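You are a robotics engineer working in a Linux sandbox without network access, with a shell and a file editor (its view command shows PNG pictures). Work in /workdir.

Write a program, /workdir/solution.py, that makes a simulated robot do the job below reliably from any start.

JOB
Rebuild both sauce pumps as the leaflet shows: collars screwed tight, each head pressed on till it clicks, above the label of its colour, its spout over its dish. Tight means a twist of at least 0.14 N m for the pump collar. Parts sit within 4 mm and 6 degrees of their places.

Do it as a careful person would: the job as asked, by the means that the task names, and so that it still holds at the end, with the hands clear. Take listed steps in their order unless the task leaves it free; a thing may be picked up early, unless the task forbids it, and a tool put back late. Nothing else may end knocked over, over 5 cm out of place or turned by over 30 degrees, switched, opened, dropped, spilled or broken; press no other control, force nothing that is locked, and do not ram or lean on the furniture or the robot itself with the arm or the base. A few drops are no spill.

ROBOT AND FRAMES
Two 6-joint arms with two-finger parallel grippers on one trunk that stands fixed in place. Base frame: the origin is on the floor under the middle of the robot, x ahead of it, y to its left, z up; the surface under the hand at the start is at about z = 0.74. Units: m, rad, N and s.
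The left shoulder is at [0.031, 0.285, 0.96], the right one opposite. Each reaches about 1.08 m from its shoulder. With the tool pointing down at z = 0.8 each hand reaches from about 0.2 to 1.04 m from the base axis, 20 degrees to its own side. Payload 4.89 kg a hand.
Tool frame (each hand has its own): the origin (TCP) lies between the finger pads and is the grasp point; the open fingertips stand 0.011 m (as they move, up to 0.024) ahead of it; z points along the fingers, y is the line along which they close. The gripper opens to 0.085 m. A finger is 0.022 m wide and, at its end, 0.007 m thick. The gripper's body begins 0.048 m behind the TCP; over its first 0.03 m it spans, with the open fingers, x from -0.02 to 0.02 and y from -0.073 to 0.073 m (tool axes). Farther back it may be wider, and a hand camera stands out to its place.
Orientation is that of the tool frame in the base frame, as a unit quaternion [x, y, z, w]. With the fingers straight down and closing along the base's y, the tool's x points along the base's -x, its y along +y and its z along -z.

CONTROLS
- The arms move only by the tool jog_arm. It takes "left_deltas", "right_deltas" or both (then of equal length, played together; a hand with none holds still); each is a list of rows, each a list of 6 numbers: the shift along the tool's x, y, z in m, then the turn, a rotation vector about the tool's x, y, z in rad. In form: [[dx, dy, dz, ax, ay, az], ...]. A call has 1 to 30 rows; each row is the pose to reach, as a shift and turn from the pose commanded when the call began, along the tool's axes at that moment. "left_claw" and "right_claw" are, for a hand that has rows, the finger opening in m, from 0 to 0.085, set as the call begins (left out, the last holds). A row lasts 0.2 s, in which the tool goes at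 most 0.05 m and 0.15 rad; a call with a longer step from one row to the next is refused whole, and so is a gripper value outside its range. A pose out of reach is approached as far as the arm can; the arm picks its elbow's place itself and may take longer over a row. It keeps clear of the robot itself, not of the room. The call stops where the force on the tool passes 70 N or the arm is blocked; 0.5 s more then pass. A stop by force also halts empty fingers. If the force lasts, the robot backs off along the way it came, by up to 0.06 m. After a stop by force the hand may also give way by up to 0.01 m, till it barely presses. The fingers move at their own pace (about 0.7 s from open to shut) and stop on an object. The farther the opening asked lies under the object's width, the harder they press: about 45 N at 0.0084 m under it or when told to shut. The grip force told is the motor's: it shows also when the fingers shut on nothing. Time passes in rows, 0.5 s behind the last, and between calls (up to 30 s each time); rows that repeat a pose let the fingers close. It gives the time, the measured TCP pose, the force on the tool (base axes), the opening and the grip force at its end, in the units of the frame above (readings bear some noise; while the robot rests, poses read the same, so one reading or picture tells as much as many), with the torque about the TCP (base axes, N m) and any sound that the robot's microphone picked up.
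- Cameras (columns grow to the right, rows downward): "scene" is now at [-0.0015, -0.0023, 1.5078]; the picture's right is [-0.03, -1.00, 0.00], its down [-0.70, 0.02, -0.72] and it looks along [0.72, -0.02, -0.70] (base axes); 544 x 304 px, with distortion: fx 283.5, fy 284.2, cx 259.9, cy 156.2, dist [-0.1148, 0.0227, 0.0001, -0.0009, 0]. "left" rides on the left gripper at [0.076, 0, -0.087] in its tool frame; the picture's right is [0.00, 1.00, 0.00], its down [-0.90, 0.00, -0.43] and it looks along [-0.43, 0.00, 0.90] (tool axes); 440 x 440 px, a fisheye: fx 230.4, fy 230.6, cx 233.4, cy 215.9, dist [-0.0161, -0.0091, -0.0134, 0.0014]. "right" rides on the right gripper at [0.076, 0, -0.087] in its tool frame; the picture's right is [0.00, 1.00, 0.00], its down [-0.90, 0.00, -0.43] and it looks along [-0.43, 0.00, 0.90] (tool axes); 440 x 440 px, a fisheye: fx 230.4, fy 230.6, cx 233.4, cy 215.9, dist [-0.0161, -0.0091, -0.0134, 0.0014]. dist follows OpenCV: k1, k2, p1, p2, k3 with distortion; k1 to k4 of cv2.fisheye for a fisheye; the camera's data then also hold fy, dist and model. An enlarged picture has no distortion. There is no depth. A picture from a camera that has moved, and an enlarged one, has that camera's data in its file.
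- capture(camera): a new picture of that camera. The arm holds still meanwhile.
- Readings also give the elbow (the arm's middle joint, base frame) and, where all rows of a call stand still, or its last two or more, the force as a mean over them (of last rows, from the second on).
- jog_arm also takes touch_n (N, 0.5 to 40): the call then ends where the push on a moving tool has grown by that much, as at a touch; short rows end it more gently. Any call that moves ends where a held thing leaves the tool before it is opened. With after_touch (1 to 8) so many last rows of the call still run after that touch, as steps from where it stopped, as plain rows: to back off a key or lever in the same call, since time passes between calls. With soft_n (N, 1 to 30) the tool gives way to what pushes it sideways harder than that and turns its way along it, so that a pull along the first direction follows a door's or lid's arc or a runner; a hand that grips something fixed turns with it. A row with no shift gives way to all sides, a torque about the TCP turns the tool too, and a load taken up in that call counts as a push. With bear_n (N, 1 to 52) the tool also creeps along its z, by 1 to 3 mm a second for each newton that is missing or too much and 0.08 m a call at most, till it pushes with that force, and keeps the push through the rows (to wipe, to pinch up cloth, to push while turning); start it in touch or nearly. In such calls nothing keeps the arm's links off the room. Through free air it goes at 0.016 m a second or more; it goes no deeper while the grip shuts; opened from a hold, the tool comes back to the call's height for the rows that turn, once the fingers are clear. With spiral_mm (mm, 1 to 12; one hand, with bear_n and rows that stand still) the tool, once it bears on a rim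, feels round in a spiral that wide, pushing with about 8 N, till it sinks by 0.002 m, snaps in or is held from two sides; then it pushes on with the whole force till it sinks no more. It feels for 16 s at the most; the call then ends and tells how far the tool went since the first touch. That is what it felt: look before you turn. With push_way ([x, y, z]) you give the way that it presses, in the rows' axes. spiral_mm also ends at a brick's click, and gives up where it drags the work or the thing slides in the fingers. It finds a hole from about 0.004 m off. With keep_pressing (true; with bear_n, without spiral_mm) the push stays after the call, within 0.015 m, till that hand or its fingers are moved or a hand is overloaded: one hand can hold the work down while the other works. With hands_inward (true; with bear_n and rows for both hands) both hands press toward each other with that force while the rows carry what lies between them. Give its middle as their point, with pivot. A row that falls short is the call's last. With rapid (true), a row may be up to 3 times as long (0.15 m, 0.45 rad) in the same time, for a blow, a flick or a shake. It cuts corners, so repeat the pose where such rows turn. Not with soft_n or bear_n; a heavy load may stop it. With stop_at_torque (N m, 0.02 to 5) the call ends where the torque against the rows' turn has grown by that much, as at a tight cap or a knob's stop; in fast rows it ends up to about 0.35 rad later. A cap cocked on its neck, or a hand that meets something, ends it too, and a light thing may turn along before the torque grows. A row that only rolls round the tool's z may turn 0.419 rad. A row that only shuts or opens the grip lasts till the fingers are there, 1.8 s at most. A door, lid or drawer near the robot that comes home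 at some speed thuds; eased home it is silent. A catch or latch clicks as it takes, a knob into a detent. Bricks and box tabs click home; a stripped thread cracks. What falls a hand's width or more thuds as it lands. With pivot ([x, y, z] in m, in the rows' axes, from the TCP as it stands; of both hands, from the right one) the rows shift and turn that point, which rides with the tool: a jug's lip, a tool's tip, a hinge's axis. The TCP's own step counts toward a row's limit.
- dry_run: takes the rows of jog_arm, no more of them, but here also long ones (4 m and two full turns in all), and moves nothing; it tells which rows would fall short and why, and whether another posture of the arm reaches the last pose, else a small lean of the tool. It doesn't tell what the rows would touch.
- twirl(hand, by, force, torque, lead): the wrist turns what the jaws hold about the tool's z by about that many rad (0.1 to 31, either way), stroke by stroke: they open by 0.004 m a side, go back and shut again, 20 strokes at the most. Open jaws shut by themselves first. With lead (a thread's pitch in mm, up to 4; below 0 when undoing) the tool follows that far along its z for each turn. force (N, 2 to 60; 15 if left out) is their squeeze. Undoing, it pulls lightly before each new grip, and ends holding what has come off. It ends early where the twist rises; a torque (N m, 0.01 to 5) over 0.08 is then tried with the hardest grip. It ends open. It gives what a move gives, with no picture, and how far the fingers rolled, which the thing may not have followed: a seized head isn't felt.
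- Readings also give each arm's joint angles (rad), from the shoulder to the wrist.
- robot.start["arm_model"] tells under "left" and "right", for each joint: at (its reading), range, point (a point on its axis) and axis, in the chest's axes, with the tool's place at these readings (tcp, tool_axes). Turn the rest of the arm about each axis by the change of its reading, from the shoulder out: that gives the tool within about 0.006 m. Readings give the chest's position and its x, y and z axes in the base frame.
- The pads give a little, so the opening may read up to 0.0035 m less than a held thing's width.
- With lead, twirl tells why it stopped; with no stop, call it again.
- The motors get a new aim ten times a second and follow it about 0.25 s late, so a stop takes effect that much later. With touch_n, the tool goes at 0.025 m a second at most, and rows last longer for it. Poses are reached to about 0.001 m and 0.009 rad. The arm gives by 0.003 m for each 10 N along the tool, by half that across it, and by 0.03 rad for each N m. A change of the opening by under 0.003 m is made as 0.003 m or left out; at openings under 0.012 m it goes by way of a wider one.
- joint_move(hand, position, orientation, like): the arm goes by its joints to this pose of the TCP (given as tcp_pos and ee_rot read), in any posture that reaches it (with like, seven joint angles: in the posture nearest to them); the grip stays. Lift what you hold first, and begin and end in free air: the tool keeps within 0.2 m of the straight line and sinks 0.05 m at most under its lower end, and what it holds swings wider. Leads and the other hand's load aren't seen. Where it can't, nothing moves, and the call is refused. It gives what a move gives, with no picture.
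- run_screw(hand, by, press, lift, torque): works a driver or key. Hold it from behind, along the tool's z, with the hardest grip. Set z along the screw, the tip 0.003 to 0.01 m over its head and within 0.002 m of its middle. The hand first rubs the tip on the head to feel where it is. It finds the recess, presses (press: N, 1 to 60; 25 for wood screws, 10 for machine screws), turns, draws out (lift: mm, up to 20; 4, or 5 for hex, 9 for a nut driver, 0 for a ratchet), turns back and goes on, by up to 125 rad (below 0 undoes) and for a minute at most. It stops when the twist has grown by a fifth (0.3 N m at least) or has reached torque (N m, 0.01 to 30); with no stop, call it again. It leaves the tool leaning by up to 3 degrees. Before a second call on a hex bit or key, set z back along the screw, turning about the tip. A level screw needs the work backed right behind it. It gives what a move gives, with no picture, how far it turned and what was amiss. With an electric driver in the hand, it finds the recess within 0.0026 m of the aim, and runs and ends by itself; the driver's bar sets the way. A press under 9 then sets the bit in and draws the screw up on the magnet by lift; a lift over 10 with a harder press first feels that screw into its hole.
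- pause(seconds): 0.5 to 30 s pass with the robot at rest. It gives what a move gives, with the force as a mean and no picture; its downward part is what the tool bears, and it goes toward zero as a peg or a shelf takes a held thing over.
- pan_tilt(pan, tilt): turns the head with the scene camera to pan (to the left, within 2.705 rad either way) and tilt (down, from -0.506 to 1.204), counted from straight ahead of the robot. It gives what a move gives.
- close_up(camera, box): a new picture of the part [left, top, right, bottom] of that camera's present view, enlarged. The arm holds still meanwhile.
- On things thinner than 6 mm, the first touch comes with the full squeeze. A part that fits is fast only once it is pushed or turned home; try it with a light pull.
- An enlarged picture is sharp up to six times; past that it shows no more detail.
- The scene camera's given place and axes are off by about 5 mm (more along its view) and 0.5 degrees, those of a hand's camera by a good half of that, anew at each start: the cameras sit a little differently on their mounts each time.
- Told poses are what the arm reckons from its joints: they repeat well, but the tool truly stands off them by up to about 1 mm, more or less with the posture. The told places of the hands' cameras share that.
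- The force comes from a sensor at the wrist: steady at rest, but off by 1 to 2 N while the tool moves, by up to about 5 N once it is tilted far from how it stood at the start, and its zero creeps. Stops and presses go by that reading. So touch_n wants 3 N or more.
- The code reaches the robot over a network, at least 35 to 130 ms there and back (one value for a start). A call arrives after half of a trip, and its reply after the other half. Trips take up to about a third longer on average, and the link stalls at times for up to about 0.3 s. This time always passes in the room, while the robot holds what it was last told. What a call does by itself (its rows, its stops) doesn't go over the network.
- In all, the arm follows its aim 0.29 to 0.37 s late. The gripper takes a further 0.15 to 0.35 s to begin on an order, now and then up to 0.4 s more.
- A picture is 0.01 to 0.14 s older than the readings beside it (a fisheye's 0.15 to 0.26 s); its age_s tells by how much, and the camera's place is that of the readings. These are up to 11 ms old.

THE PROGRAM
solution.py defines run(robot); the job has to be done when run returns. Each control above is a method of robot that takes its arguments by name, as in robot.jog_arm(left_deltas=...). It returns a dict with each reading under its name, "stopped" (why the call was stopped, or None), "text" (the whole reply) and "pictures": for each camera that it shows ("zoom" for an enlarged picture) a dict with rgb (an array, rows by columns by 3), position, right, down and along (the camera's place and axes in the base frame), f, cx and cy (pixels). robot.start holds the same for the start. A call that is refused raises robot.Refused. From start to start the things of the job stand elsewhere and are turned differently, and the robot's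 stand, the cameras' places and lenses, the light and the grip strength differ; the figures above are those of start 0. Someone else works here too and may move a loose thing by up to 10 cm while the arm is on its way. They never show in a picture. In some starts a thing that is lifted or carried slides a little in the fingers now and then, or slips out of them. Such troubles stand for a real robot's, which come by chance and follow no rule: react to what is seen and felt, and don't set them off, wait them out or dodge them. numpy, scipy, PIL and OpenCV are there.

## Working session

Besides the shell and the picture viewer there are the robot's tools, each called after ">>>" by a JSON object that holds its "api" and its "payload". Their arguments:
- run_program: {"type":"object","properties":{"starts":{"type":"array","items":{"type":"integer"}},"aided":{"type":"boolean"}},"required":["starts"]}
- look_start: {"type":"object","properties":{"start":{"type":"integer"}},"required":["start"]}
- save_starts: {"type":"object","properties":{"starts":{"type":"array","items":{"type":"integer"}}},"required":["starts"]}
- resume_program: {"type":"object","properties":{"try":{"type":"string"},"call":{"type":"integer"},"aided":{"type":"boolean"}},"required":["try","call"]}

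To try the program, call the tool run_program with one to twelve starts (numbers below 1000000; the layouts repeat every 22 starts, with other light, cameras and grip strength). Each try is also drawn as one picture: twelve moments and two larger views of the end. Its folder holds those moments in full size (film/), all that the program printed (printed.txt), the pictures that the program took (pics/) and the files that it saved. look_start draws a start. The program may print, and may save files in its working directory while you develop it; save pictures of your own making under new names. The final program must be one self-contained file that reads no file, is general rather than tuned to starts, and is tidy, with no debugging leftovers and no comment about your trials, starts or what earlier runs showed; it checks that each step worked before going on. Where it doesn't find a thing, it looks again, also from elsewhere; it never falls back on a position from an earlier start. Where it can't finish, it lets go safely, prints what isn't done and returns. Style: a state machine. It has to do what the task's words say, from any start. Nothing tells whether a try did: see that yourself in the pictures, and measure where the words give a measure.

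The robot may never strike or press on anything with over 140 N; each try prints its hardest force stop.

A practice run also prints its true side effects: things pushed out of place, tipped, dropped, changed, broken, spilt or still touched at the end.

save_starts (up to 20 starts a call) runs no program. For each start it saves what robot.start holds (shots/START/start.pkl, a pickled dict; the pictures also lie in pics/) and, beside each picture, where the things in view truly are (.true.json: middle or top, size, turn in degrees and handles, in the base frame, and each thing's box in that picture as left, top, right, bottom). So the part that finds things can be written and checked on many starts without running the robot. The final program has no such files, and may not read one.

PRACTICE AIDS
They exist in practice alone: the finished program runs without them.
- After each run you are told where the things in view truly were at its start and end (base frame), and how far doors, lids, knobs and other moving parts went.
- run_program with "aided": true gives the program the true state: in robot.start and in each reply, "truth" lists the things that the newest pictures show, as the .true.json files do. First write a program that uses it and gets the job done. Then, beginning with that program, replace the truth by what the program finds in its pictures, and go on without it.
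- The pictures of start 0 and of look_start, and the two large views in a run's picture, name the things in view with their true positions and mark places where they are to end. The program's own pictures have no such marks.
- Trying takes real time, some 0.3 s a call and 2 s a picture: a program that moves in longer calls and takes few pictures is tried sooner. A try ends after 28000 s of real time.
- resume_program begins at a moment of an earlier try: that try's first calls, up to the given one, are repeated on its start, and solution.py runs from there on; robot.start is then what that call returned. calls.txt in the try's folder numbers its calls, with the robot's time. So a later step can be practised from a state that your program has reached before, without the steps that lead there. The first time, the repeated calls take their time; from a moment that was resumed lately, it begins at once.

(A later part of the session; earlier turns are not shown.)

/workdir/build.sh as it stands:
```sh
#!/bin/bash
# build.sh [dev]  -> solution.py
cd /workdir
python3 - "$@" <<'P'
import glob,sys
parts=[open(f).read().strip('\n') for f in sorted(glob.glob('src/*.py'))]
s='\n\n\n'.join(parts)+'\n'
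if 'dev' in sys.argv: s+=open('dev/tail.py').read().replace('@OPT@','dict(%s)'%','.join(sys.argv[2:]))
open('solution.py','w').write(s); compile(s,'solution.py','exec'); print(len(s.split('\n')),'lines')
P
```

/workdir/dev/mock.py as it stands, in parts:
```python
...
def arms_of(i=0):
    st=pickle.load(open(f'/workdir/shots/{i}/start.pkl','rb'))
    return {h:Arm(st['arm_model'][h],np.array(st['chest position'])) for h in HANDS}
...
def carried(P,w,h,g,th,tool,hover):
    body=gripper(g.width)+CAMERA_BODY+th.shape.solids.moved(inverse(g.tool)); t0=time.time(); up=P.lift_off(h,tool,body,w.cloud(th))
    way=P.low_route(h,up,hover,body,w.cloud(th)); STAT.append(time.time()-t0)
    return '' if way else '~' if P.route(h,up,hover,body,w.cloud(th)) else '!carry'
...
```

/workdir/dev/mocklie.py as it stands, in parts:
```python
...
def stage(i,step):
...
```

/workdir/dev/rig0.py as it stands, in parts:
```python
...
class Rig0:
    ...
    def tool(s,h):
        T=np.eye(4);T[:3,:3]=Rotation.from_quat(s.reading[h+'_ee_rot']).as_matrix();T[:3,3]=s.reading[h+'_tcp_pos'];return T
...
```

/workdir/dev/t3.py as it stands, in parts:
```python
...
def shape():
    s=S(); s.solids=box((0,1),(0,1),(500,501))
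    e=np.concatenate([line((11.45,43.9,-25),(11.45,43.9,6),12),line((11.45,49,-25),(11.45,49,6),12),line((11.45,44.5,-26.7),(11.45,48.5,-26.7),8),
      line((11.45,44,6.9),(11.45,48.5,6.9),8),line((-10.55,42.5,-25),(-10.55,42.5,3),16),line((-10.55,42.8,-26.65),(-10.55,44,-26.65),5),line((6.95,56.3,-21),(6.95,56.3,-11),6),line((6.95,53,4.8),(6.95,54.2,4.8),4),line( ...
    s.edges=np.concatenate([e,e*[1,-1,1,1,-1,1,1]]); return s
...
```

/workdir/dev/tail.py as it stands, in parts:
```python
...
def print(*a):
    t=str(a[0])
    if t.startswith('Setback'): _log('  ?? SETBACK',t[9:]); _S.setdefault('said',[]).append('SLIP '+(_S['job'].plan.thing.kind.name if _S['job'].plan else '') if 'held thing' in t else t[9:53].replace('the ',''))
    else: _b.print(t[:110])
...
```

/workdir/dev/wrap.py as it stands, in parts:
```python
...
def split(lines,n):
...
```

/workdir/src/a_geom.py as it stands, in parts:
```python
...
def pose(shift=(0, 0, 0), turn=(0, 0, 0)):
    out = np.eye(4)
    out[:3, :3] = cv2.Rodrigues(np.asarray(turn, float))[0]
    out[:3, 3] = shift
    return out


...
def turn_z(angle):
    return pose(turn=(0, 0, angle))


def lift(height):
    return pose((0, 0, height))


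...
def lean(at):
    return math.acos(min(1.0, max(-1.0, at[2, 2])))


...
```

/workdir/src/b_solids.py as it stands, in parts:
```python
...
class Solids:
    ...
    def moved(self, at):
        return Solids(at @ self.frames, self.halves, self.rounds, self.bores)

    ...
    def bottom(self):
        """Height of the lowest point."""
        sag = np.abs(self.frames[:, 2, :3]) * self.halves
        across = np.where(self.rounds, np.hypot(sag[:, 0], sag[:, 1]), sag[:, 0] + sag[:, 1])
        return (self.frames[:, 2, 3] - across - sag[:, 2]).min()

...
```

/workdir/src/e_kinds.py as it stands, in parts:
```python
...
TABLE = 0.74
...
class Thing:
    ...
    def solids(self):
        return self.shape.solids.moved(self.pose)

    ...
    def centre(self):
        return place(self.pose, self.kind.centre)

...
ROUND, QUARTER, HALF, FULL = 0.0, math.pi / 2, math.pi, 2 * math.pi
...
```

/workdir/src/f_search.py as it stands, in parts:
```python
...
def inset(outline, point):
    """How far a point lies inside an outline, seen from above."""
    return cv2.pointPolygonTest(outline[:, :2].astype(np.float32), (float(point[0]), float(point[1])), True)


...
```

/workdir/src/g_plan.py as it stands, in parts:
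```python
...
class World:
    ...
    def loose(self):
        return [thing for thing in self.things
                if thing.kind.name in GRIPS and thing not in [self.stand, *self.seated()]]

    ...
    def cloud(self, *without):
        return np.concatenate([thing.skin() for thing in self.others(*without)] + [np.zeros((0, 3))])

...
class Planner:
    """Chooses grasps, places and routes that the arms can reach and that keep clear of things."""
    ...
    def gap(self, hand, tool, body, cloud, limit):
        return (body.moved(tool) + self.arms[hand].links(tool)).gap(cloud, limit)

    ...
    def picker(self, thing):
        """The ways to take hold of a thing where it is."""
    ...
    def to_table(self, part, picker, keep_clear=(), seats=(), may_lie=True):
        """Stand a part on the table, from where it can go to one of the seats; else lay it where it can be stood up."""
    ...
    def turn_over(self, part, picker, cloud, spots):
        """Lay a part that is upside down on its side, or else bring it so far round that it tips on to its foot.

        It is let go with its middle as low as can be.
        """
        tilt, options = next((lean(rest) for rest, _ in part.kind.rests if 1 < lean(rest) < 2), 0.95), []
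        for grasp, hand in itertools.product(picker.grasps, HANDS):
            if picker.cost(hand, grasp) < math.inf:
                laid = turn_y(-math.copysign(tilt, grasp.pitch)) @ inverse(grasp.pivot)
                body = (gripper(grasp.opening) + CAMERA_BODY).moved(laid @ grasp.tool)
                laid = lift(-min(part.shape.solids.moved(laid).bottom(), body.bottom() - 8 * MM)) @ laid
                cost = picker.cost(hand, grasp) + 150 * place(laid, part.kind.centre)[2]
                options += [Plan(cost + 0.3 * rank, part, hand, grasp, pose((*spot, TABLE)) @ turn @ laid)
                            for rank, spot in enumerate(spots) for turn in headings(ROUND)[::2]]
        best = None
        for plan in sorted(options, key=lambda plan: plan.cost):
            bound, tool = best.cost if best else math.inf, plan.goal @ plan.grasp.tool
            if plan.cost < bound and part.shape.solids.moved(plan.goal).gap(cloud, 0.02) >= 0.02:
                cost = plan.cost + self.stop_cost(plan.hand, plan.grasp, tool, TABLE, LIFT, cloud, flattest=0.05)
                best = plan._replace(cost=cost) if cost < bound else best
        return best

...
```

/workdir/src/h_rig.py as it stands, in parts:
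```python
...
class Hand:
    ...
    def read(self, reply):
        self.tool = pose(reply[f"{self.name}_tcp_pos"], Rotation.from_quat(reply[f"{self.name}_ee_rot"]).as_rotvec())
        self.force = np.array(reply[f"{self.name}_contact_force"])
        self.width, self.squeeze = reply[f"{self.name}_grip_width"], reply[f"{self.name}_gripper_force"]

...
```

```bash
cd /workdir/dev && cat > mockdish.py <<'P'
from mock import *
import textwrap
arms=arms_of(); rng=np.random.default_rng(int(sys.argv[1]))
exec(open('mocklie.py').read().split('only=')[0].split('rng=np.random.default_rng(int(sys.argv[1]))')[1])
new=Planner.turn_over; ns=dict(globals()); exec(textwrap.dedent(open('/tmp/turn_old.py').read()),ns); old=ns['turn_over']
for n in range(int(sys.argv[2])):
    i=rng.integers(20); name,step='dish',2
    w,P=stage(i,step); part=rng.choice([t for t in w.loose() if t.kind.name==name]); home=part.pose[:3,3].copy()
    rest=next(r for r,_ in part.kind.rests if lean(r)>3)
    for _ in range(300):
        part.pose=pose((*(home[:2]+rng.normal(size=2)*.06),TABLE))@turn_z(rng.uniform(0,FULL))@rest
        if part.solids().gap(w.cloud(part),.004)>=.003 and inset(w.top,part.centre())>.03: break
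    for f in (old,new):
        Planner.turn_over=f
        t0=time.time(); p=P.to_table(part,P.picker(part))
        if not p: print(n,i,name,(part.centre()[:2]*1000).round(),'NONE %.0fs'%(time.time()-t0),flush=True); continue
        g=p.goal; tool=g@p.grasp.tool; tag=carried(P,w,p.hand,p.grasp,part,part.pose@p.grasp.tool,lift(.022)@tool)
        print(n,i,'old' if f is old else 'new',(part.centre()[:2]*1000).round(),p.hand,'p%.0f w%.0f'%(math.degrees(p.grasp.pitch),p.grasp.width*1000),(g[:2,3]*1000).round(),'inset %.0f bottom %.0f toolz %.2f cost %.1f %.0fs'%(inset(w.top,g[:3,3])*1000,(part.shape.solids.moved(g).bottom()-TABLE)*1000,tool[2,2],p.cost,time.time()-t0),tag,flush=True)
P
(OMP_NUM_THREADS=1 timeout 500 python3 mockdish.py 1 7 > /tmp/u1.txt 2>&1 &) ; OMP_NUM_THREADS=1 timeout 500 python3 mockdish.py 2 7; sleep 8; cat /tmp/u1.txt; grep -n "def carried" -A12 mock.py
```

```text
0 16 dish [752.  76.] NONE 3s
0 16 dish [752.  76.] NONE 2s
1 6 old [642. 238.] left p-126 w48 [ 721. -155.] inset 149 bottom 67 toolz -0.32 cost 8.5 4s 
1 6 new [642. 238.] left p138 w48 [695. 584.] inset 116 bottom 43 toolz -0.12 cost 16.7 4s 
2 11 old [635. -31.] left p-126 w48 [721.  70.] inset 149 bottom 67 toolz -0.32 cost 8.5 5s 
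2 11 new [635. -31.] left p138 w48 [680. 434.] inset 109 bottom 43 toolz -0.12 cost 17.3 6s !carry
3 4 old [661.  88.] right p-126 w48 [766. 265.] inset 194 bottom 68 toolz -0.32 cost 9.6 4s 
3 4 new [661.  88.] left p138 w48 [695. 554.] inset 123 bottom 43 toolz -0.12 cost 16.0 3s 
4 15 old [628. 119.] left p-126 w48 [736. 222.] inset 165 bottom 68 toolz -0.32 cost 9.5 4s 
4 15 new [628. 119.] right p138 w48 [ 710. -504.] inset 138 bottom 43 toolz -0.12 cost 16.8 4s 
5 7 old [666. -92.] left p-126 w48 [ 706. -213.] inset 134 bottom 67 toolz -0.32 cost 8.5 4s 
5 7 new [666. -92.] right p138 w48 [ 740. -504.] inset 147 bottom 43 toolz -0.12 cost 17.3 5s 
6 1 old [658.  14.] left p-126 w48 [706.  42.] inset 135 bottom 67 toolz -0.32 cost 8.5 5s 
6 1 new [658.  14.] left p138 w48 [650. 329.] inset 78 bottom 43 toolz -0.12 cost 17.6 7s !carry
0 9 old [731. -13.] left p-126 w48 [706. -50.] inset 134 bottom 68 toolz -0.32 cost 9.0 4s 
0 9 new [731. -13.] right p138 w48 [ 695. -354.] inset 123 bottom 43 toolz -0.12 cost 15.9 3s !carry
1 9 old [700. -10.] left p-126 w48 [706. -50.] inset 134 bottom 67 toolz -0.32 cost 8.6 4s 
1 9 new [700. -10.] right p138 w48 [ 695. -354.] inset 123 bottom 43 toolz -0.12 cost 15.8 3s !carry
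2 7 old [ 615. -198.] right p-126 w48 [ 706. -215.] inset 134 bottom 67 toolz -0.32 cost 8.5 5s 
2 7 new [ 615. -198.] right p138 w48 [ 740. -504.] inset 147 bottom 43 toolz -0.12 cost 17.0 6s 
3 1 old [ 645. -164.] right p-126 w48 [706.  70.] inset 134 bottom 67 toolz -0.32 cost 8.5 5s 
3 1 new [ 645. -164.] right p138 w48 [ 631. -228.] inset 60 bottom 43 toolz -0.12 cost 17.5 6s 
4 8 old [605. 395.] left p138 w48 [680. 599.] inset 101 bottom 43 toolz -0.12 cost 7.6 6s 
4 8 new [605. 395.] left p138 w48 [680. 599.] inset 101 bottom 43 toolz -0.12 cost 16.1 3s 
5 8 old [ 738. -202.] right p-126 w48 [ 766. -155.] inset 194 bottom 67 toolz -0.32 cost 8.6 3s 
5 8 new [ 738. -202.] right p138 w48 [ 800. -474.] inset 126 bottom 43 toolz -0.12 cost 17.2 4s 
6 10 old [ 754. -245.] right p-126 w48 [ 706. -215.] inset 133 bottom 67 toolz -0.32 cost 8.5 4s 
6 10 new [ 754. -245.] right p138 w48 [ 725. -549.] inset 100 bottom 43 toolz -0.12 cost 17.1 4s 
12:def carried(P,w,h,g,th,tool,hover):
13-    body=gripper(g.width)+CAMERA_BODY+th.shape.solids.moved(inverse(g.tool)); t0=time.time(); up=P.lift_off(h,tool,body,w.cloud(th))
14-    way=P.low_route(h,up,hover,body,w.cloud(th)); STAT.append(time.time()-t0)
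15-    return '' if way else '~' if P.route(h,up,hover,body,w.cloud(th)) else '!carry'
16-def simulate(w,arms):
17-    P=Planner(w,arms); out=[]; at=dict(PARK); last=None
18-    for step in range(45):
19-        open_=[s for s in w.seats if not s.part]
20-        if not open_: return out,True
21-        t0=time.time()
22-        p=P.stand_move() if not w.seated() and not P.works_at(w.stand.pose) else P.next_move([s for s in open_ if s.step==open_[0].step])
23-        dt=time.time()-t0
24-        if not p: out.append('NOPLAN:'+open_[0].kind.name+('' if P.works_at(w.stand.pose) else '(stand)')); return out,False
```

```bash
cd /workdir && sed -i 's/cost = picker.cost(hand, grasp) + 150 \* place(laid/cost = picker.cost(hand, grasp) + 80 * place(laid/; s/Plan(cost + 0.3 \* rank, part/Plan(cost + rank, part/' src/g_plan.py && cd dev && (OMP_NUM_THREADS=1 timeout 500 python3 mockdish.py 1 7 > /tmp/u1.txt 2>&1 &) ; OMP_NUM_THREADS=1 timeout 500 python3 mockup.py 1 14; cat /tmp/u1.txt; OMP_NUM_THREADS=1 python3 to4.py | tail -9 | head -1
```

```text
0 9 red head [ 737. -155.] left p126 w22 [706. -57.] centre 23 bottom 0 spoutz -0.25 toolz -0.62 cost 6.6 14s 
1 4 cream head [665. 379.] left p126 w22 [710. 273.] centre 23 bottom 0 spoutz -0.25 toolz -0.62 cost 6.6 5s 
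2 7 red head [ 918. -287.] right p126 w22 [ 714. -222.] centre 23 bottom 0 spoutz -0.25 toolz -0.62 cost 6.6 5s 
3 14 collar [ 630. -395.] right p-126 w42 [705.  -5.] centre 21 bottom 0 spoutz 0.97 toolz -0.81 cost 6.5 6s 
4 14 cream head [879. 439.] left p138 w22 [714.  17.] centre 23 bottom 0 spoutz -0.25 toolz -0.45 cost 6.9 2s 
5 19 red head [ 780. -223.] right p138 w22 [702. 145.] centre 59 bottom 7 spoutz 0.83 toolz -0.45 cost 10.3 21s 
6 15 dish [641.  95.] left p-126 w48 [736. 222.] centre 92 bottom 67 spoutz 0.21 toolz -0.32 cost 12.5 5s 
7 1 dish [628. -57.] right p-126 w48 [706.  38.] centre 92 bottom 67 spoutz -0.00 toolz -0.32 cost 12.5 6s 
8 15 collar [763. 447.] left p-126 w42 [736. 223.] centre 21 bottom 0 spoutz 0.50 toolz -0.81 cost 6.6 3s 
9 16 collar [1102.  286.] left p-126 w42 [750. 115.] centre 21 bottom 0 spoutz 0.00 toolz -0.81 cost 7.0 1s 
10 19 dish [ 634. -328.] right p138 w48 [ 740. -519.] centre 67 bottom 43 spoutz 0.79 toolz -0.12 cost 10.8 4s 
11 17 cream head [686. 406.] left p126 w22 [714. 452.] centre 23 bottom 0 spoutz -0.25 toolz -0.62 cost 6.6 3s 
12 0 dish [ 709. -553.] right p138 w48 [ 695. -549.] centre 67 bottom 43 spoutz 0.79 toolz -0.12 cost 10.8 2s 
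13 3 dish [ 624. -347.] right p138 w48 [ 695. -579.] centre 67 bottom 43 spoutz 0.79 toolz -0.12 cost 11.8 3s 
0 9 old [731. -13.] left p-126 w48 [706. -50.] inset 134 bottom 68 toolz -0.32 cost 9.0 4s 
0 9 new [731. -13.] right p138 w48 [ 695. -354.] inset 123 bottom 43 toolz -0.12 cost 11.9 3s !carry
1 9 old [700. -10.] left p-126 w48 [706. -50.] inset 134 bottom 67 toolz -0.32 cost 8.6 4s 
1 9 new [700. -10.] right p138 w48 [ 695. -354.] inset 123 bottom 43 toolz -0.12 cost 11.8 3s !carry
2 7 old [ 615. -198.] right p-126 w48 [ 706. -215.] inset 134 bottom 67 toolz -0.32 cost 8.5 4s 
2 7 new [ 615. -198.] right p-126 w48 [ 706. -215.] inset 134 bottom 67 toolz -0.32 cost 12.5 5s 
3 1 old [ 645. -164.] right p-126 w48 [706.  70.] inset 134 bottom 67 toolz -0.32 cost 8.5 4s 
3 1 new [ 645. -164.] right p-126 w48 [706.  70.] inset 134 bottom 67 toolz -0.32 cost 12.5 5s 
4 8 old [605. 395.] left p138 w48 [680. 599.] inset 101 bottom 43 toolz -0.12 cost 7.6 6s 
4 8 new [605. 395.] left p138 w48 [680. 599.] inset 101 bottom 43 toolz -0.12 cost 12.8 3s 
5 8 old [ 738. -202.] right p-126 w48 [ 766. -155.] inset 194 bottom 67 toolz -0.32 cost 8.6 3s 
5 8 new [ 738. -202.] right p-126 w48 [ 766. -155.] inset 194 bottom 67 toolz -0.32 cost 12.5 3s 
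6 10 old [ 754. -245.] right p-126 w48 [ 706. -215.] inset 133 bottom 67 toolz -0.32 cost 8.5 4s 
6 10 new [ 754. -245.] right p-126 w48 [ 706. -215.] inset 133 bottom 67 toolz -0.32 cost 12.5 4s 
left pitch 126 w 0.022 goal [710. 228. 767.] lean 74 spout z -0.25 bottom 0 cost 6.59 tool z [-0.   -0.78 -0.62] 2.1s
```

```bash
cd /workdir && sed -i 's/cost = picker.cost(hand, grasp) + 80 \* place(laid/cost = picker.cost(hand, grasp) + 100 * place(laid/; s/Plan(cost + rank, part/Plan(cost + 3 * rank, part/' src/g_plan.py && cd dev && (OMP_NUM_THREADS=1 timeout 500 python3 mockdish.py 1 4 > /tmp/u1.txt 2>&1 &) ; OMP_NUM_THREADS=1 timeout 500 python3 mockup.py 3 12; cat /tmp/u1.txt; OMP_NUM_THREADS=1 python3 to4.py | tail -9 | head -1; cd ..; ./build.sh dev weak=1; awk 'length>120' src/*.py | wc -l; mkdir -p bak/src16 && cp src/*.py bak/src16/
```

```text
0 16 barrel [701. 137.] right p-126 w31 [703.  85.] centre 18 bottom 1 spoutz 1.00 toolz -0.79 cost 6.8 7s 
1 4 cream head [604. 334.] left p138 w22 [714. 272.] centre 23 bottom 0 spoutz -0.25 toolz -0.45 cost 7.7 7s 
2 8 dish [657. 258.] right p-126 w48 [ 766. -112.] centre 92 bottom 67 spoutz 0.81 toolz -0.32 cost 14.4 5s 
3 17 cream head [728. 494.] left p126 w22 [714. 452.] centre 23 bottom 0 spoutz -0.25 toolz -0.62 cost 7.1 3s 
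4 2 cream head [698. 564.] left p126 w22 [714. 242.] centre 23 bottom 0 spoutz -0.25 toolz -0.62 cost 7.0 3s 
5 3 dish [ 705. -525.] right p138 w48 [ 695. -579.] centre 67 bottom 43 spoutz 0.70 toolz -0.12 cost 12.2 1s 
6 0 dish [669. 149.] left p-126 w48 [691. 160.] centre 92 bottom 67 spoutz -0.41 toolz -0.32 cost 14.8 3s 
7 6 collar [715. 298.] left p-126 w42 [705. 235.] centre 21 bottom 0 spoutz 0.97 toolz -0.81 cost 7.0 5s 
8 2 cream head [616. 496.] left p126 w22 [714. 242.] centre 23 bottom 0 spoutz -0.25 toolz -0.62 cost 7.1 3s 
9 2 barrel [972. 368.] left p-126 w31 [718. 250.] centre 22 bottom 0 spoutz 0.97 toolz -0.79 cost 6.9 2s 
10 18 barrel [ 625. -249.] right p126 w31 [ 807. -155.] centre 18 bottom 1 spoutz 1.00 toolz -0.79 cost 6.9 4s 
11 3 cream head [617. 337.] left p126 w22 [706.  78.] centre 23 bottom 0 spoutz -0.25 toolz -0.62 cost 7.0 4s 
0 9 old [731. -13.] left p-126 w48 [706. -50.] inset 134 bottom 68 toolz -0.32 cost 9.0 4s 
0 9 new [731. -13.] left p-126 w48 [706. -50.] inset 134 bottom 68 toolz -0.32 cost 14.8 4s 
1 9 old [700. -10.] left p-126 w48 [706. -50.] inset 134 bottom 67 toolz -0.32 cost 8.6 3s 
1 9 new [700. -10.] left p-126 w48 [706. -50.] inset 134 bottom 67 toolz -0.32 cost 14.4 4s 
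2 7 old [ 615. -198.] right p-126 w48 [ 706. -215.] inset 134 bottom 67 toolz -0.32 cost 8.5 4s 
2 7 new [ 615. -198.] right p-126 w48 [ 706. -215.] inset 134 bottom 67 toolz -0.32 cost 14.3 5s 
3 1 old [ 645. -164.] right p-126 w48 [706.  70.] inset 134 bottom 67 toolz -0.32 cost 8.5 4s 
3 1 new [ 645. -164.] right p-126 w48 [706.  70.] inset 134 bottom 67 toolz -0.32 cost 14.3 5s 
left pitch 126 w 0.022 goal [710. 228. 767.] lean 74 spout z -0.25 bottom 0 cost 7.05 tool z [-0.   -0.78 -0.62] 2.1s
2475 lines
0
```

>>> {"api": "run_program", "payload": {"starts": [115,4,5,17,8,9], "aided": true}}

```text
start 115: the program ran to its end; ended at 1033 s after 477 calls; force stops 0; side effects: none; picture: runs/041_start115/film.png
truly, at the start (base frame, m): twin pump stand middle [0.828, 0.036, 0.792], turned -97.0 degrees; pump lid middle [0.86, 0.28, 0.753], turned -89.0 degrees; pump barrel middle [0.948, 0.421, 0.801], turned 97.0 degrees; valve ball middle [0.983, 0.522, 0.748], turned 175.0 degrees; pump spring middle [0.689, 0.295, 0.765], turned 103.0 degrees; pump piston middle [0.82, 0.533, 0.749], turned -3.0 degrees; drip dish middle [0.637, 0.124, 0.748], turned 142.0 degrees; pump lid middle [1.02, -0.244, 0.753], turned -74.0 degrees; pump barrel middle [0.77, -0.13, 0.801], turned 10.0 degrees; valve ball middle [0.932, -0.382, 0.748], turned 91.0 degrees; pump spring middle [0.842, -0.247, 0.773], turned -58.0 degrees; pump piston middle [0.624, -0.229, 0.785], turned -27.0 degrees; drip dish middle [0.761, -0.219, 0.748], turned 34.0 degrees; pump collar middle [0.743, 0.233, 0.748], turned -162.0 degrees; cream pump head middle [0.631, 0.392, 0.763], turned -21.0 degrees; pump collar middle [0.647, -0.008, 0.748], turned 41.0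 degrees
truly, at the end (base frame, m): twin pump stand middle [0.804, 0.02, 0.792], turned -99.0 degrees; pump lid middle [0.849, 0.07, 0.851], turned 80.0 degrees; pump barrel middle [0.849, 0.07, 0.822], turned 80.0 degrees; pump spring middle [0.849, 0.069, 0.81], turned 58.0 degrees; pump piston middle [0.849, 0.07, 0.879], turned -65.0 degrees; drip dish middle [0.748, 0.086, 0.76], turned -78.0 degrees; pump lid middle [0.832, -0.041, 0.851], turned -100.0 degrees; pump barrel middle [0.833, -0.04, 0.822], turned -99.0 degrees; valve ball middle [0.833, -0.04, 0.775], turned 114.0 degrees; pump spring middle [0.832, -0.039, 0.81], turned -33.0 degrees; pump piston middle [0.833, -0.04, 0.879], turned -6.0 degrees; drip dish middle [0.73, -0.025, 0.76], turned 99.0 degrees; pump collar middle [0.849, 0.07, 0.879], turned -52.0 degrees; cream pump head middle [0.808, 0.076, 0.932], turned -99.0 degrees; pump collar middle [0.833, -0.04, 0.879], turned -175.0 degrees; red pump head middle [0.791, -0.033, 0.932], turned -99.0 degrees
Both pumps are rebuilt.
stand is not where it was.; THUMB x2
sim 1033 s, real 1426 s, 477 calls, 174 pics

start 4: the program ran to its end; ended at 1402 s after 640 calls; force stops 0; side effects: none; picture: runs/041_start4/film.png
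truly, at the start (base frame, m): twin pump stand middle [0.844, 0.057, 0.792], turned -80.0 degrees; pump lid middle [0.841, 0.271, 0.753], turned -82.0 degrees; pump barrel middle [0.957, 0.333, 0.801], turned 136.0 degrees; valve ball middle [0.598, 0.316, 0.748], turned -103.0 degrees; pump spring middle [0.781, 0.532, 0.765], turned -51.0 degrees; pump piston middle [0.748, 0.411, 0.792], turned -105.0 degrees; drip dish middle [0.647, 0.07, 0.748], turned 92.0 degrees; pump lid middle [0.818, -0.153, 0.753], turned -88.0 degrees; pump barrel middle [0.697, -0.426, 0.801], turned -29.0 degrees; valve ball middle [0.89, -0.243, 0.756], turned -163.0 degrees; pump spring middle [1.052, -0.294, 0.765], turned -110.0 degrees; pump piston middle [0.888, -0.418, 0.785], turned 70.0 degrees; drip dish middle [0.628, -0.021, 0.748], turned -12.0 degrees; pump collar middle [0.67, 0.22, 0.748], turned 45.0 degrees; cream pump head middle [0.677, 0.332, 0.763], turned 21.0 degrees; pump collar middle [0.64, 0.143, 0.748], turned 74.0 degrees
truly, at the end (base frame, m): twin pump stand middle [0.777, 0.031, 0.792], turned -78.0 degrees; pump lid middle [0.801, 0.093, 0.851], turned -79.0 degrees; pump barrel middle [0.8, 0.092, 0.822], turned -169.0 degrees; valve ball middle [0.8, 0.093, 0.775], turned -147.0 degrees; pump spring middle [0.8, 0.092, 0.81], turned -71.0 degrees; pump piston middle [0.8, 0.092, 0.879], turned -133.0 degrees; drip dish middle [0.725, -0.038, 0.76], turned -11.0 degrees; pump lid middle [0.824, -0.016, 0.851], turned -79.0 degrees; pump barrel middle [0.824, -0.016, 0.822], turned 11.0 degrees; valve ball middle [0.824, -0.015, 0.775], turned 23.0 degrees; pump spring middle [0.823, -0.016, 0.81], turned -149.0 degrees; pump piston middle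 [0.824, -0.016, 0.879], turned 95.0 degrees; drip dish middle [0.7, 0.073, 0.76], turned -145.0 degrees; pump collar middle [0.8, 0.092, 0.879], turned -139.0 degrees; cream pump head middle [0.759, 0.083, 0.933], turned -78.0 degrees; pump collar middle [0.824, -0.016, 0.879], turned 175.0 degrees
Both pumps are rebuilt.
SLIP dish; cream head is not where it was.; THUMB
sim 1402 s, real 1719 s, 640 calls, 244 pics

start 5: the program ran to its end; ended at 930 s after 402 calls; force stops 0; side effects: none; picture: runs/041_start5/film.png
truly, at the start (base frame, m): twin pump stand middle [0.828, 0.036, 0.792], turned -97.0 degrees; pump lid middle [0.86, 0.28, 0.753], turned -89.0 degrees; pump barrel middle [0.948, 0.421, 0.801], turned 97.0 degrees; pump spring middle [0.689, 0.295, 0.765], turned 103.0 degrees; pump piston middle [0.82, 0.533, 0.749], turned -3.0 degrees; drip dish middle [0.637, 0.124, 0.748], turned 142.0 degrees; pump lid middle [1.02, -0.244, 0.753], turned -74.0 degrees; pump barrel middle [0.77, -0.13, 0.801], turned 10.0 degrees; pump spring middle [0.842, -0.247, 0.773], turned -58.0 degrees; pump piston middle [0.624, -0.229, 0.785], turned -27.0 degrees; drip dish middle [0.761, -0.219, 0.748], turned 34.0 degrees; pump collar middle [0.743, 0.233, 0.748], turned -162.0 degrees; cream pump head middle [0.631, 0.392, 0.763], turned -21.0 degrees; pump collar middle [0.647, -0.008, 0.748], turned 41.0 degrees; red pump head middle [0.719, -0.251, 0.771], turned -100.0 degrees
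truly, at the end (base frame, m): twin pump stand middle [0.81, 0.027, 0.792], turned -96.0 degrees; pump lid middle [0.852, 0.079, 0.851], turned 83.0 degrees; pump barrel middle [0.839, -0.033, 0.822], turned 84.0 degrees; pump spring middle [0.853, 0.077, 0.81], turned 93.0 degrees; pump piston middle [0.839, -0.034, 0.879], turned -79.0 degrees; drip dish middle [0.751, 0.09, 0.76], turned -44.0 degrees; pump lid middle [0.84, -0.033, 0.851], turned -97.0 degrees; pump barrel middle [0.852, 0.078, 0.822], turned -9.0 degrees; pump spring middle [0.839, -0.034, 0.81], turned -62.0 degrees; pump piston middle [0.851, 0.078, 0.879], turned -6.0 degrees; drip dish middle [0.738, -0.022, 0.76], turned 102.0 degrees; pump collar middle [0.852, 0.078, 0.879], turned -21.0 degrees; cream pump head middle [0.811, 0.082, 0.935], turned -96.0 degrees; pump collar middle [0.839, -0.033, 0.879], turned -126.0 degrees; red pump head middle [0.798, -0.029, 0.934], turned -97.0 degrees
Both pumps are rebuilt.
THUMB
sim 930 s, real 1339 s, 402 calls, 138 pics

start 17: the program ran to its end; ended at 913 s after 409 calls; force stops 0; side effects: none; picture: runs/041_start17/film.png
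truly, at the start (base frame, m): twin pump stand middle [0.852, -0.044, 0.792], turned -93.0 degrees; pump lid middle [0.998, 0.359, 0.753], turned 162.0 degrees; pump barrel middle [0.817, 0.19, 0.801], turned -62.0 degrees; valve ball middle [0.798, 0.4, 0.748], turned -135.0 degrees; pump spring middle [0.829, 0.246, 0.773], turned -65.0 degrees; pump piston middle [0.901, 0.173, 0.784], turned 163.0 degrees; drip dish middle [0.677, -0.021, 0.748], turned -128.0 degrees; pump lid middle [0.832, -0.259, 0.753], turned -90.0 degrees; pump barrel middle [0.961, -0.34, 0.801], turned -113.0 degrees; valve ball middle [0.654, -0.434, 0.748], turned -39.0 degrees; pump spring middle [0.819, -0.347, 0.773], turned -23.0 degrees; pump piston middle [0.68, -0.13, 0.785], turned -30.0 degrees; drip dish middle [0.664, 0.089, 0.748], turned -164.0 degrees; pump collar middle [0.691, 0.209, 0.748], turned -149.0 degrees; cream pump head middle [0.703, 0.35, 0.765], turned 23.0 degrees; pump collar middle [0.943, -0.257, 0.748], turned 135.0 degrees
truly, at the end (base frame, m): twin pump stand middle [0.806, 0.025, 0.792], turned -94.0 degrees; pump lid middle [0.847, 0.078, 0.851], turned 85.0 degrees; pump barrel middle [0.846, 0.078, 0.822], turned -97.0 degrees; valve ball middle [0.846, 0.078, 0.775], turned 159.0 degrees; pump spring middle [0.847, 0.079, 0.81], turned -139.0 degrees; pump piston middle [0.838, -0.033, 0.879], turned -142.0 degrees; drip dish middle [0.736, -0.026, 0.76], turned -27.0 degrees; pump lid middle [0.838, -0.034, 0.851], turned -95.0 degrees; pump barrel middle [0.837, -0.033, 0.822], turned -96.0 degrees; valve ball middle [0.838, -0.034, 0.775], turned -15.0 degrees; pump spring middle [0.838, -0.033, 0.81], turned -19.0 degrees; pump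 piston middle [0.847, 0.079, 0.879], turned -23.0 degrees; drip dish middle [0.744, 0.086, 0.76], turned -18.0 degrees; pump collar middle [0.846, 0.078, 0.879], turned -80.0 degrees; cream pump head middle [0.806, 0.083, 0.933], turned -96.0 degrees; pump collar middle [0.837, -0.033, 0.879], turned -36.0 degrees
Both pumps are rebuilt.
cream head sits askew in fingers.; THUMB x2
sim 913 s, real 1287 s, 409 calls, 143 pics

start 8: the program ran to its end; ended at 947 s after 437 calls; force stops 0; side effects: none; picture: runs/041_start8/film.png
truly, at the start (base frame, m): twin pump stand middle [0.9, 0.049, 0.792], turned -82.0 degrees; pump lid middle [0.962, 0.28, 0.753], turned -57.0 degrees; pump barrel middle [0.722, 0.138, 0.801], turned 105.0 degrees; valve ball middle [0.907, 0.53, 0.748], turned 145.0 degrees; pump spring middle [0.735, 0.302, 0.765], turned 32.0 degrees; pump piston middle [0.988, 0.401, 0.784], turned -116.0 degrees; drip dish middle [0.628, 0.271, 0.748], turned -79.0 degrees; pump lid middle [0.914, -0.169, 0.753], turned 104.0 degrees; pump barrel middle [0.887, -0.423, 0.801], turned 132.0 degrees; valve ball middle [0.619, -0.218, 0.748], turned 136.0 degrees; pump spring middle [0.656, -0.41, 0.765], turned 98.0 degrees; pump piston middle [0.853, -0.308, 0.792], turned 139.0 degrees; drip dish middle [0.732, -0.204, 0.748], turned 116.0 degrees; pump collar middle [0.709, 0.239, 0.748], turned 22.0 degrees; cream pump head middle [0.756, 0.481, 0.765], turned 14.0 degrees; pump collar middle [0.731, -0.413, 0.748], turned -114.0 degrees
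truly, at the end (base frame, m): twin pump stand middle [0.789, 0.082, 0.792], turned -82.0 degrees; pump lid middle [0.818, 0.142, 0.851], turned 97.0 degrees; pump barrel middle [0.819, 0.142, 0.822], turned 7.0 degrees; pump spring middle [0.82, 0.141, 0.81], turned -53.0 degrees; pump piston middle [0.819, 0.143, 0.879], turned -129.0 degrees; drip dish middle [0.732, 0.017, 0.76], turned 109.0 degrees; pump lid middle [0.833, 0.031, 0.851], turned 97.0 degrees; pump barrel middle [0.834, 0.031, 0.822], turned -173.0 degrees; valve ball middle [0.834, 0.031, 0.775], turned 165.0 degrees; pump spring middle [0.834, 0.03, 0.81], turned 151.0 degrees; pump piston middle [0.834, 0.031, 0.879], turned 159.0 degrees; drip dish middle [0.717, 0.127, 0.76], turned -116.0 degrees; pump collar middle [0.819, 0.142, 0.879], turned -169.0 degrees; cream pump head middle [0.778, 0.138, 0.934], turned -83.0 degrees; pump collar middle [0.834, 0.031, 0.879], turned 43.0 degrees; red pump head middle [0.793, 0.025, 0.933], turned -82.0 degrees
Both pumps are rebuilt.

sim 947 s, real 1259 s, 437 calls, 156 pics

start 9: the program ran to its end; ended at 923 s after 381 calls; force stops 0; side effects: none; picture: runs/041_start9/film.png
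truly, at the start (base frame, m): twin pump stand middle [0.82, 0.14, 0.792], turned 90.0 degrees; pump lid middle [0.754, 0.362, 0.753], turned 58.0 degrees; pump barrel middle [0.759, 0.519, 0.809], turned 81.0 degrees; pump spring middle [0.644, 0.518, 0.765], turned 56.0 degrees; pump piston middle [0.672, 0.622, 0.784], turned -135.0 degrees; drip dish middle [0.729, -0.046, 0.748], turned -104.0 degrees; pump lid middle [0.845, -0.072, 0.753], turned 97.0 degrees; pump barrel middle [0.983, -0.132, 0.801], turned 57.0 degrees; pump spring middle [0.973, 0.069, 0.765], turned -159.0 degrees; pump piston middle [0.795, -0.197, 0.792], turned 95.0 degrees; drip dish middle [0.635, 0.029, 0.748], turned -125.0 degrees; pump collar middle [0.622, 0.359, 0.748], turned -3.0 degrees; cream pump head middle [0.864, 0.656, 0.763], turned -137.0 degrees; pump collar middle [0.799, -0.348, 0.748], turned 177.0 degrees; red pump head middle [0.681, -0.172, 0.771], turned -25.0 degrees
truly, at the end (base frame, m): twin pump stand middle [0.82, 0.14, 0.792], turned 90.0 degrees; pump lid middle [0.784, 0.084, 0.851], turned 89.0 degrees; pump barrel middle [0.784, 0.084, 0.822], turned -1.0 degrees; pump spring middle [0.783, 0.196, 0.81], turned -4.0 degrees; pump piston middle [0.784, 0.084, 0.879], turned -152.0 degrees; drip dish middle [0.885, 0.197, 0.76], turned -148.0 degrees; pump lid middle [0.783, 0.196, 0.851], turned -91.0 degrees; pump barrel middle [0.783, 0.197, 0.822], turned 90.0 degrees; pump spring middle [0.783, 0.083, 0.81], turned -149.0 degrees; pump piston middle [0.782, 0.196, 0.879], turned 148.0 degrees; drip dish middle [0.886, 0.085, 0.76], turned -148.0 degrees; pump collar middle [0.784, 0.084, 0.879], turned 161.0 degrees; cream pump head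 middle [0.826, 0.084, 0.933], turned 90.0 degrees; pump collar middle [0.783, 0.197, 0.879], turned 43.0 degrees; red pump head middle [0.825, 0.197, 0.93], turned 90.0 degrees
Both pumps are rebuilt.
dish is not in fingers.; lid is not where it was.; THUMB
sim 923 s, real 1302 s, 381 calls, 138 pics
```

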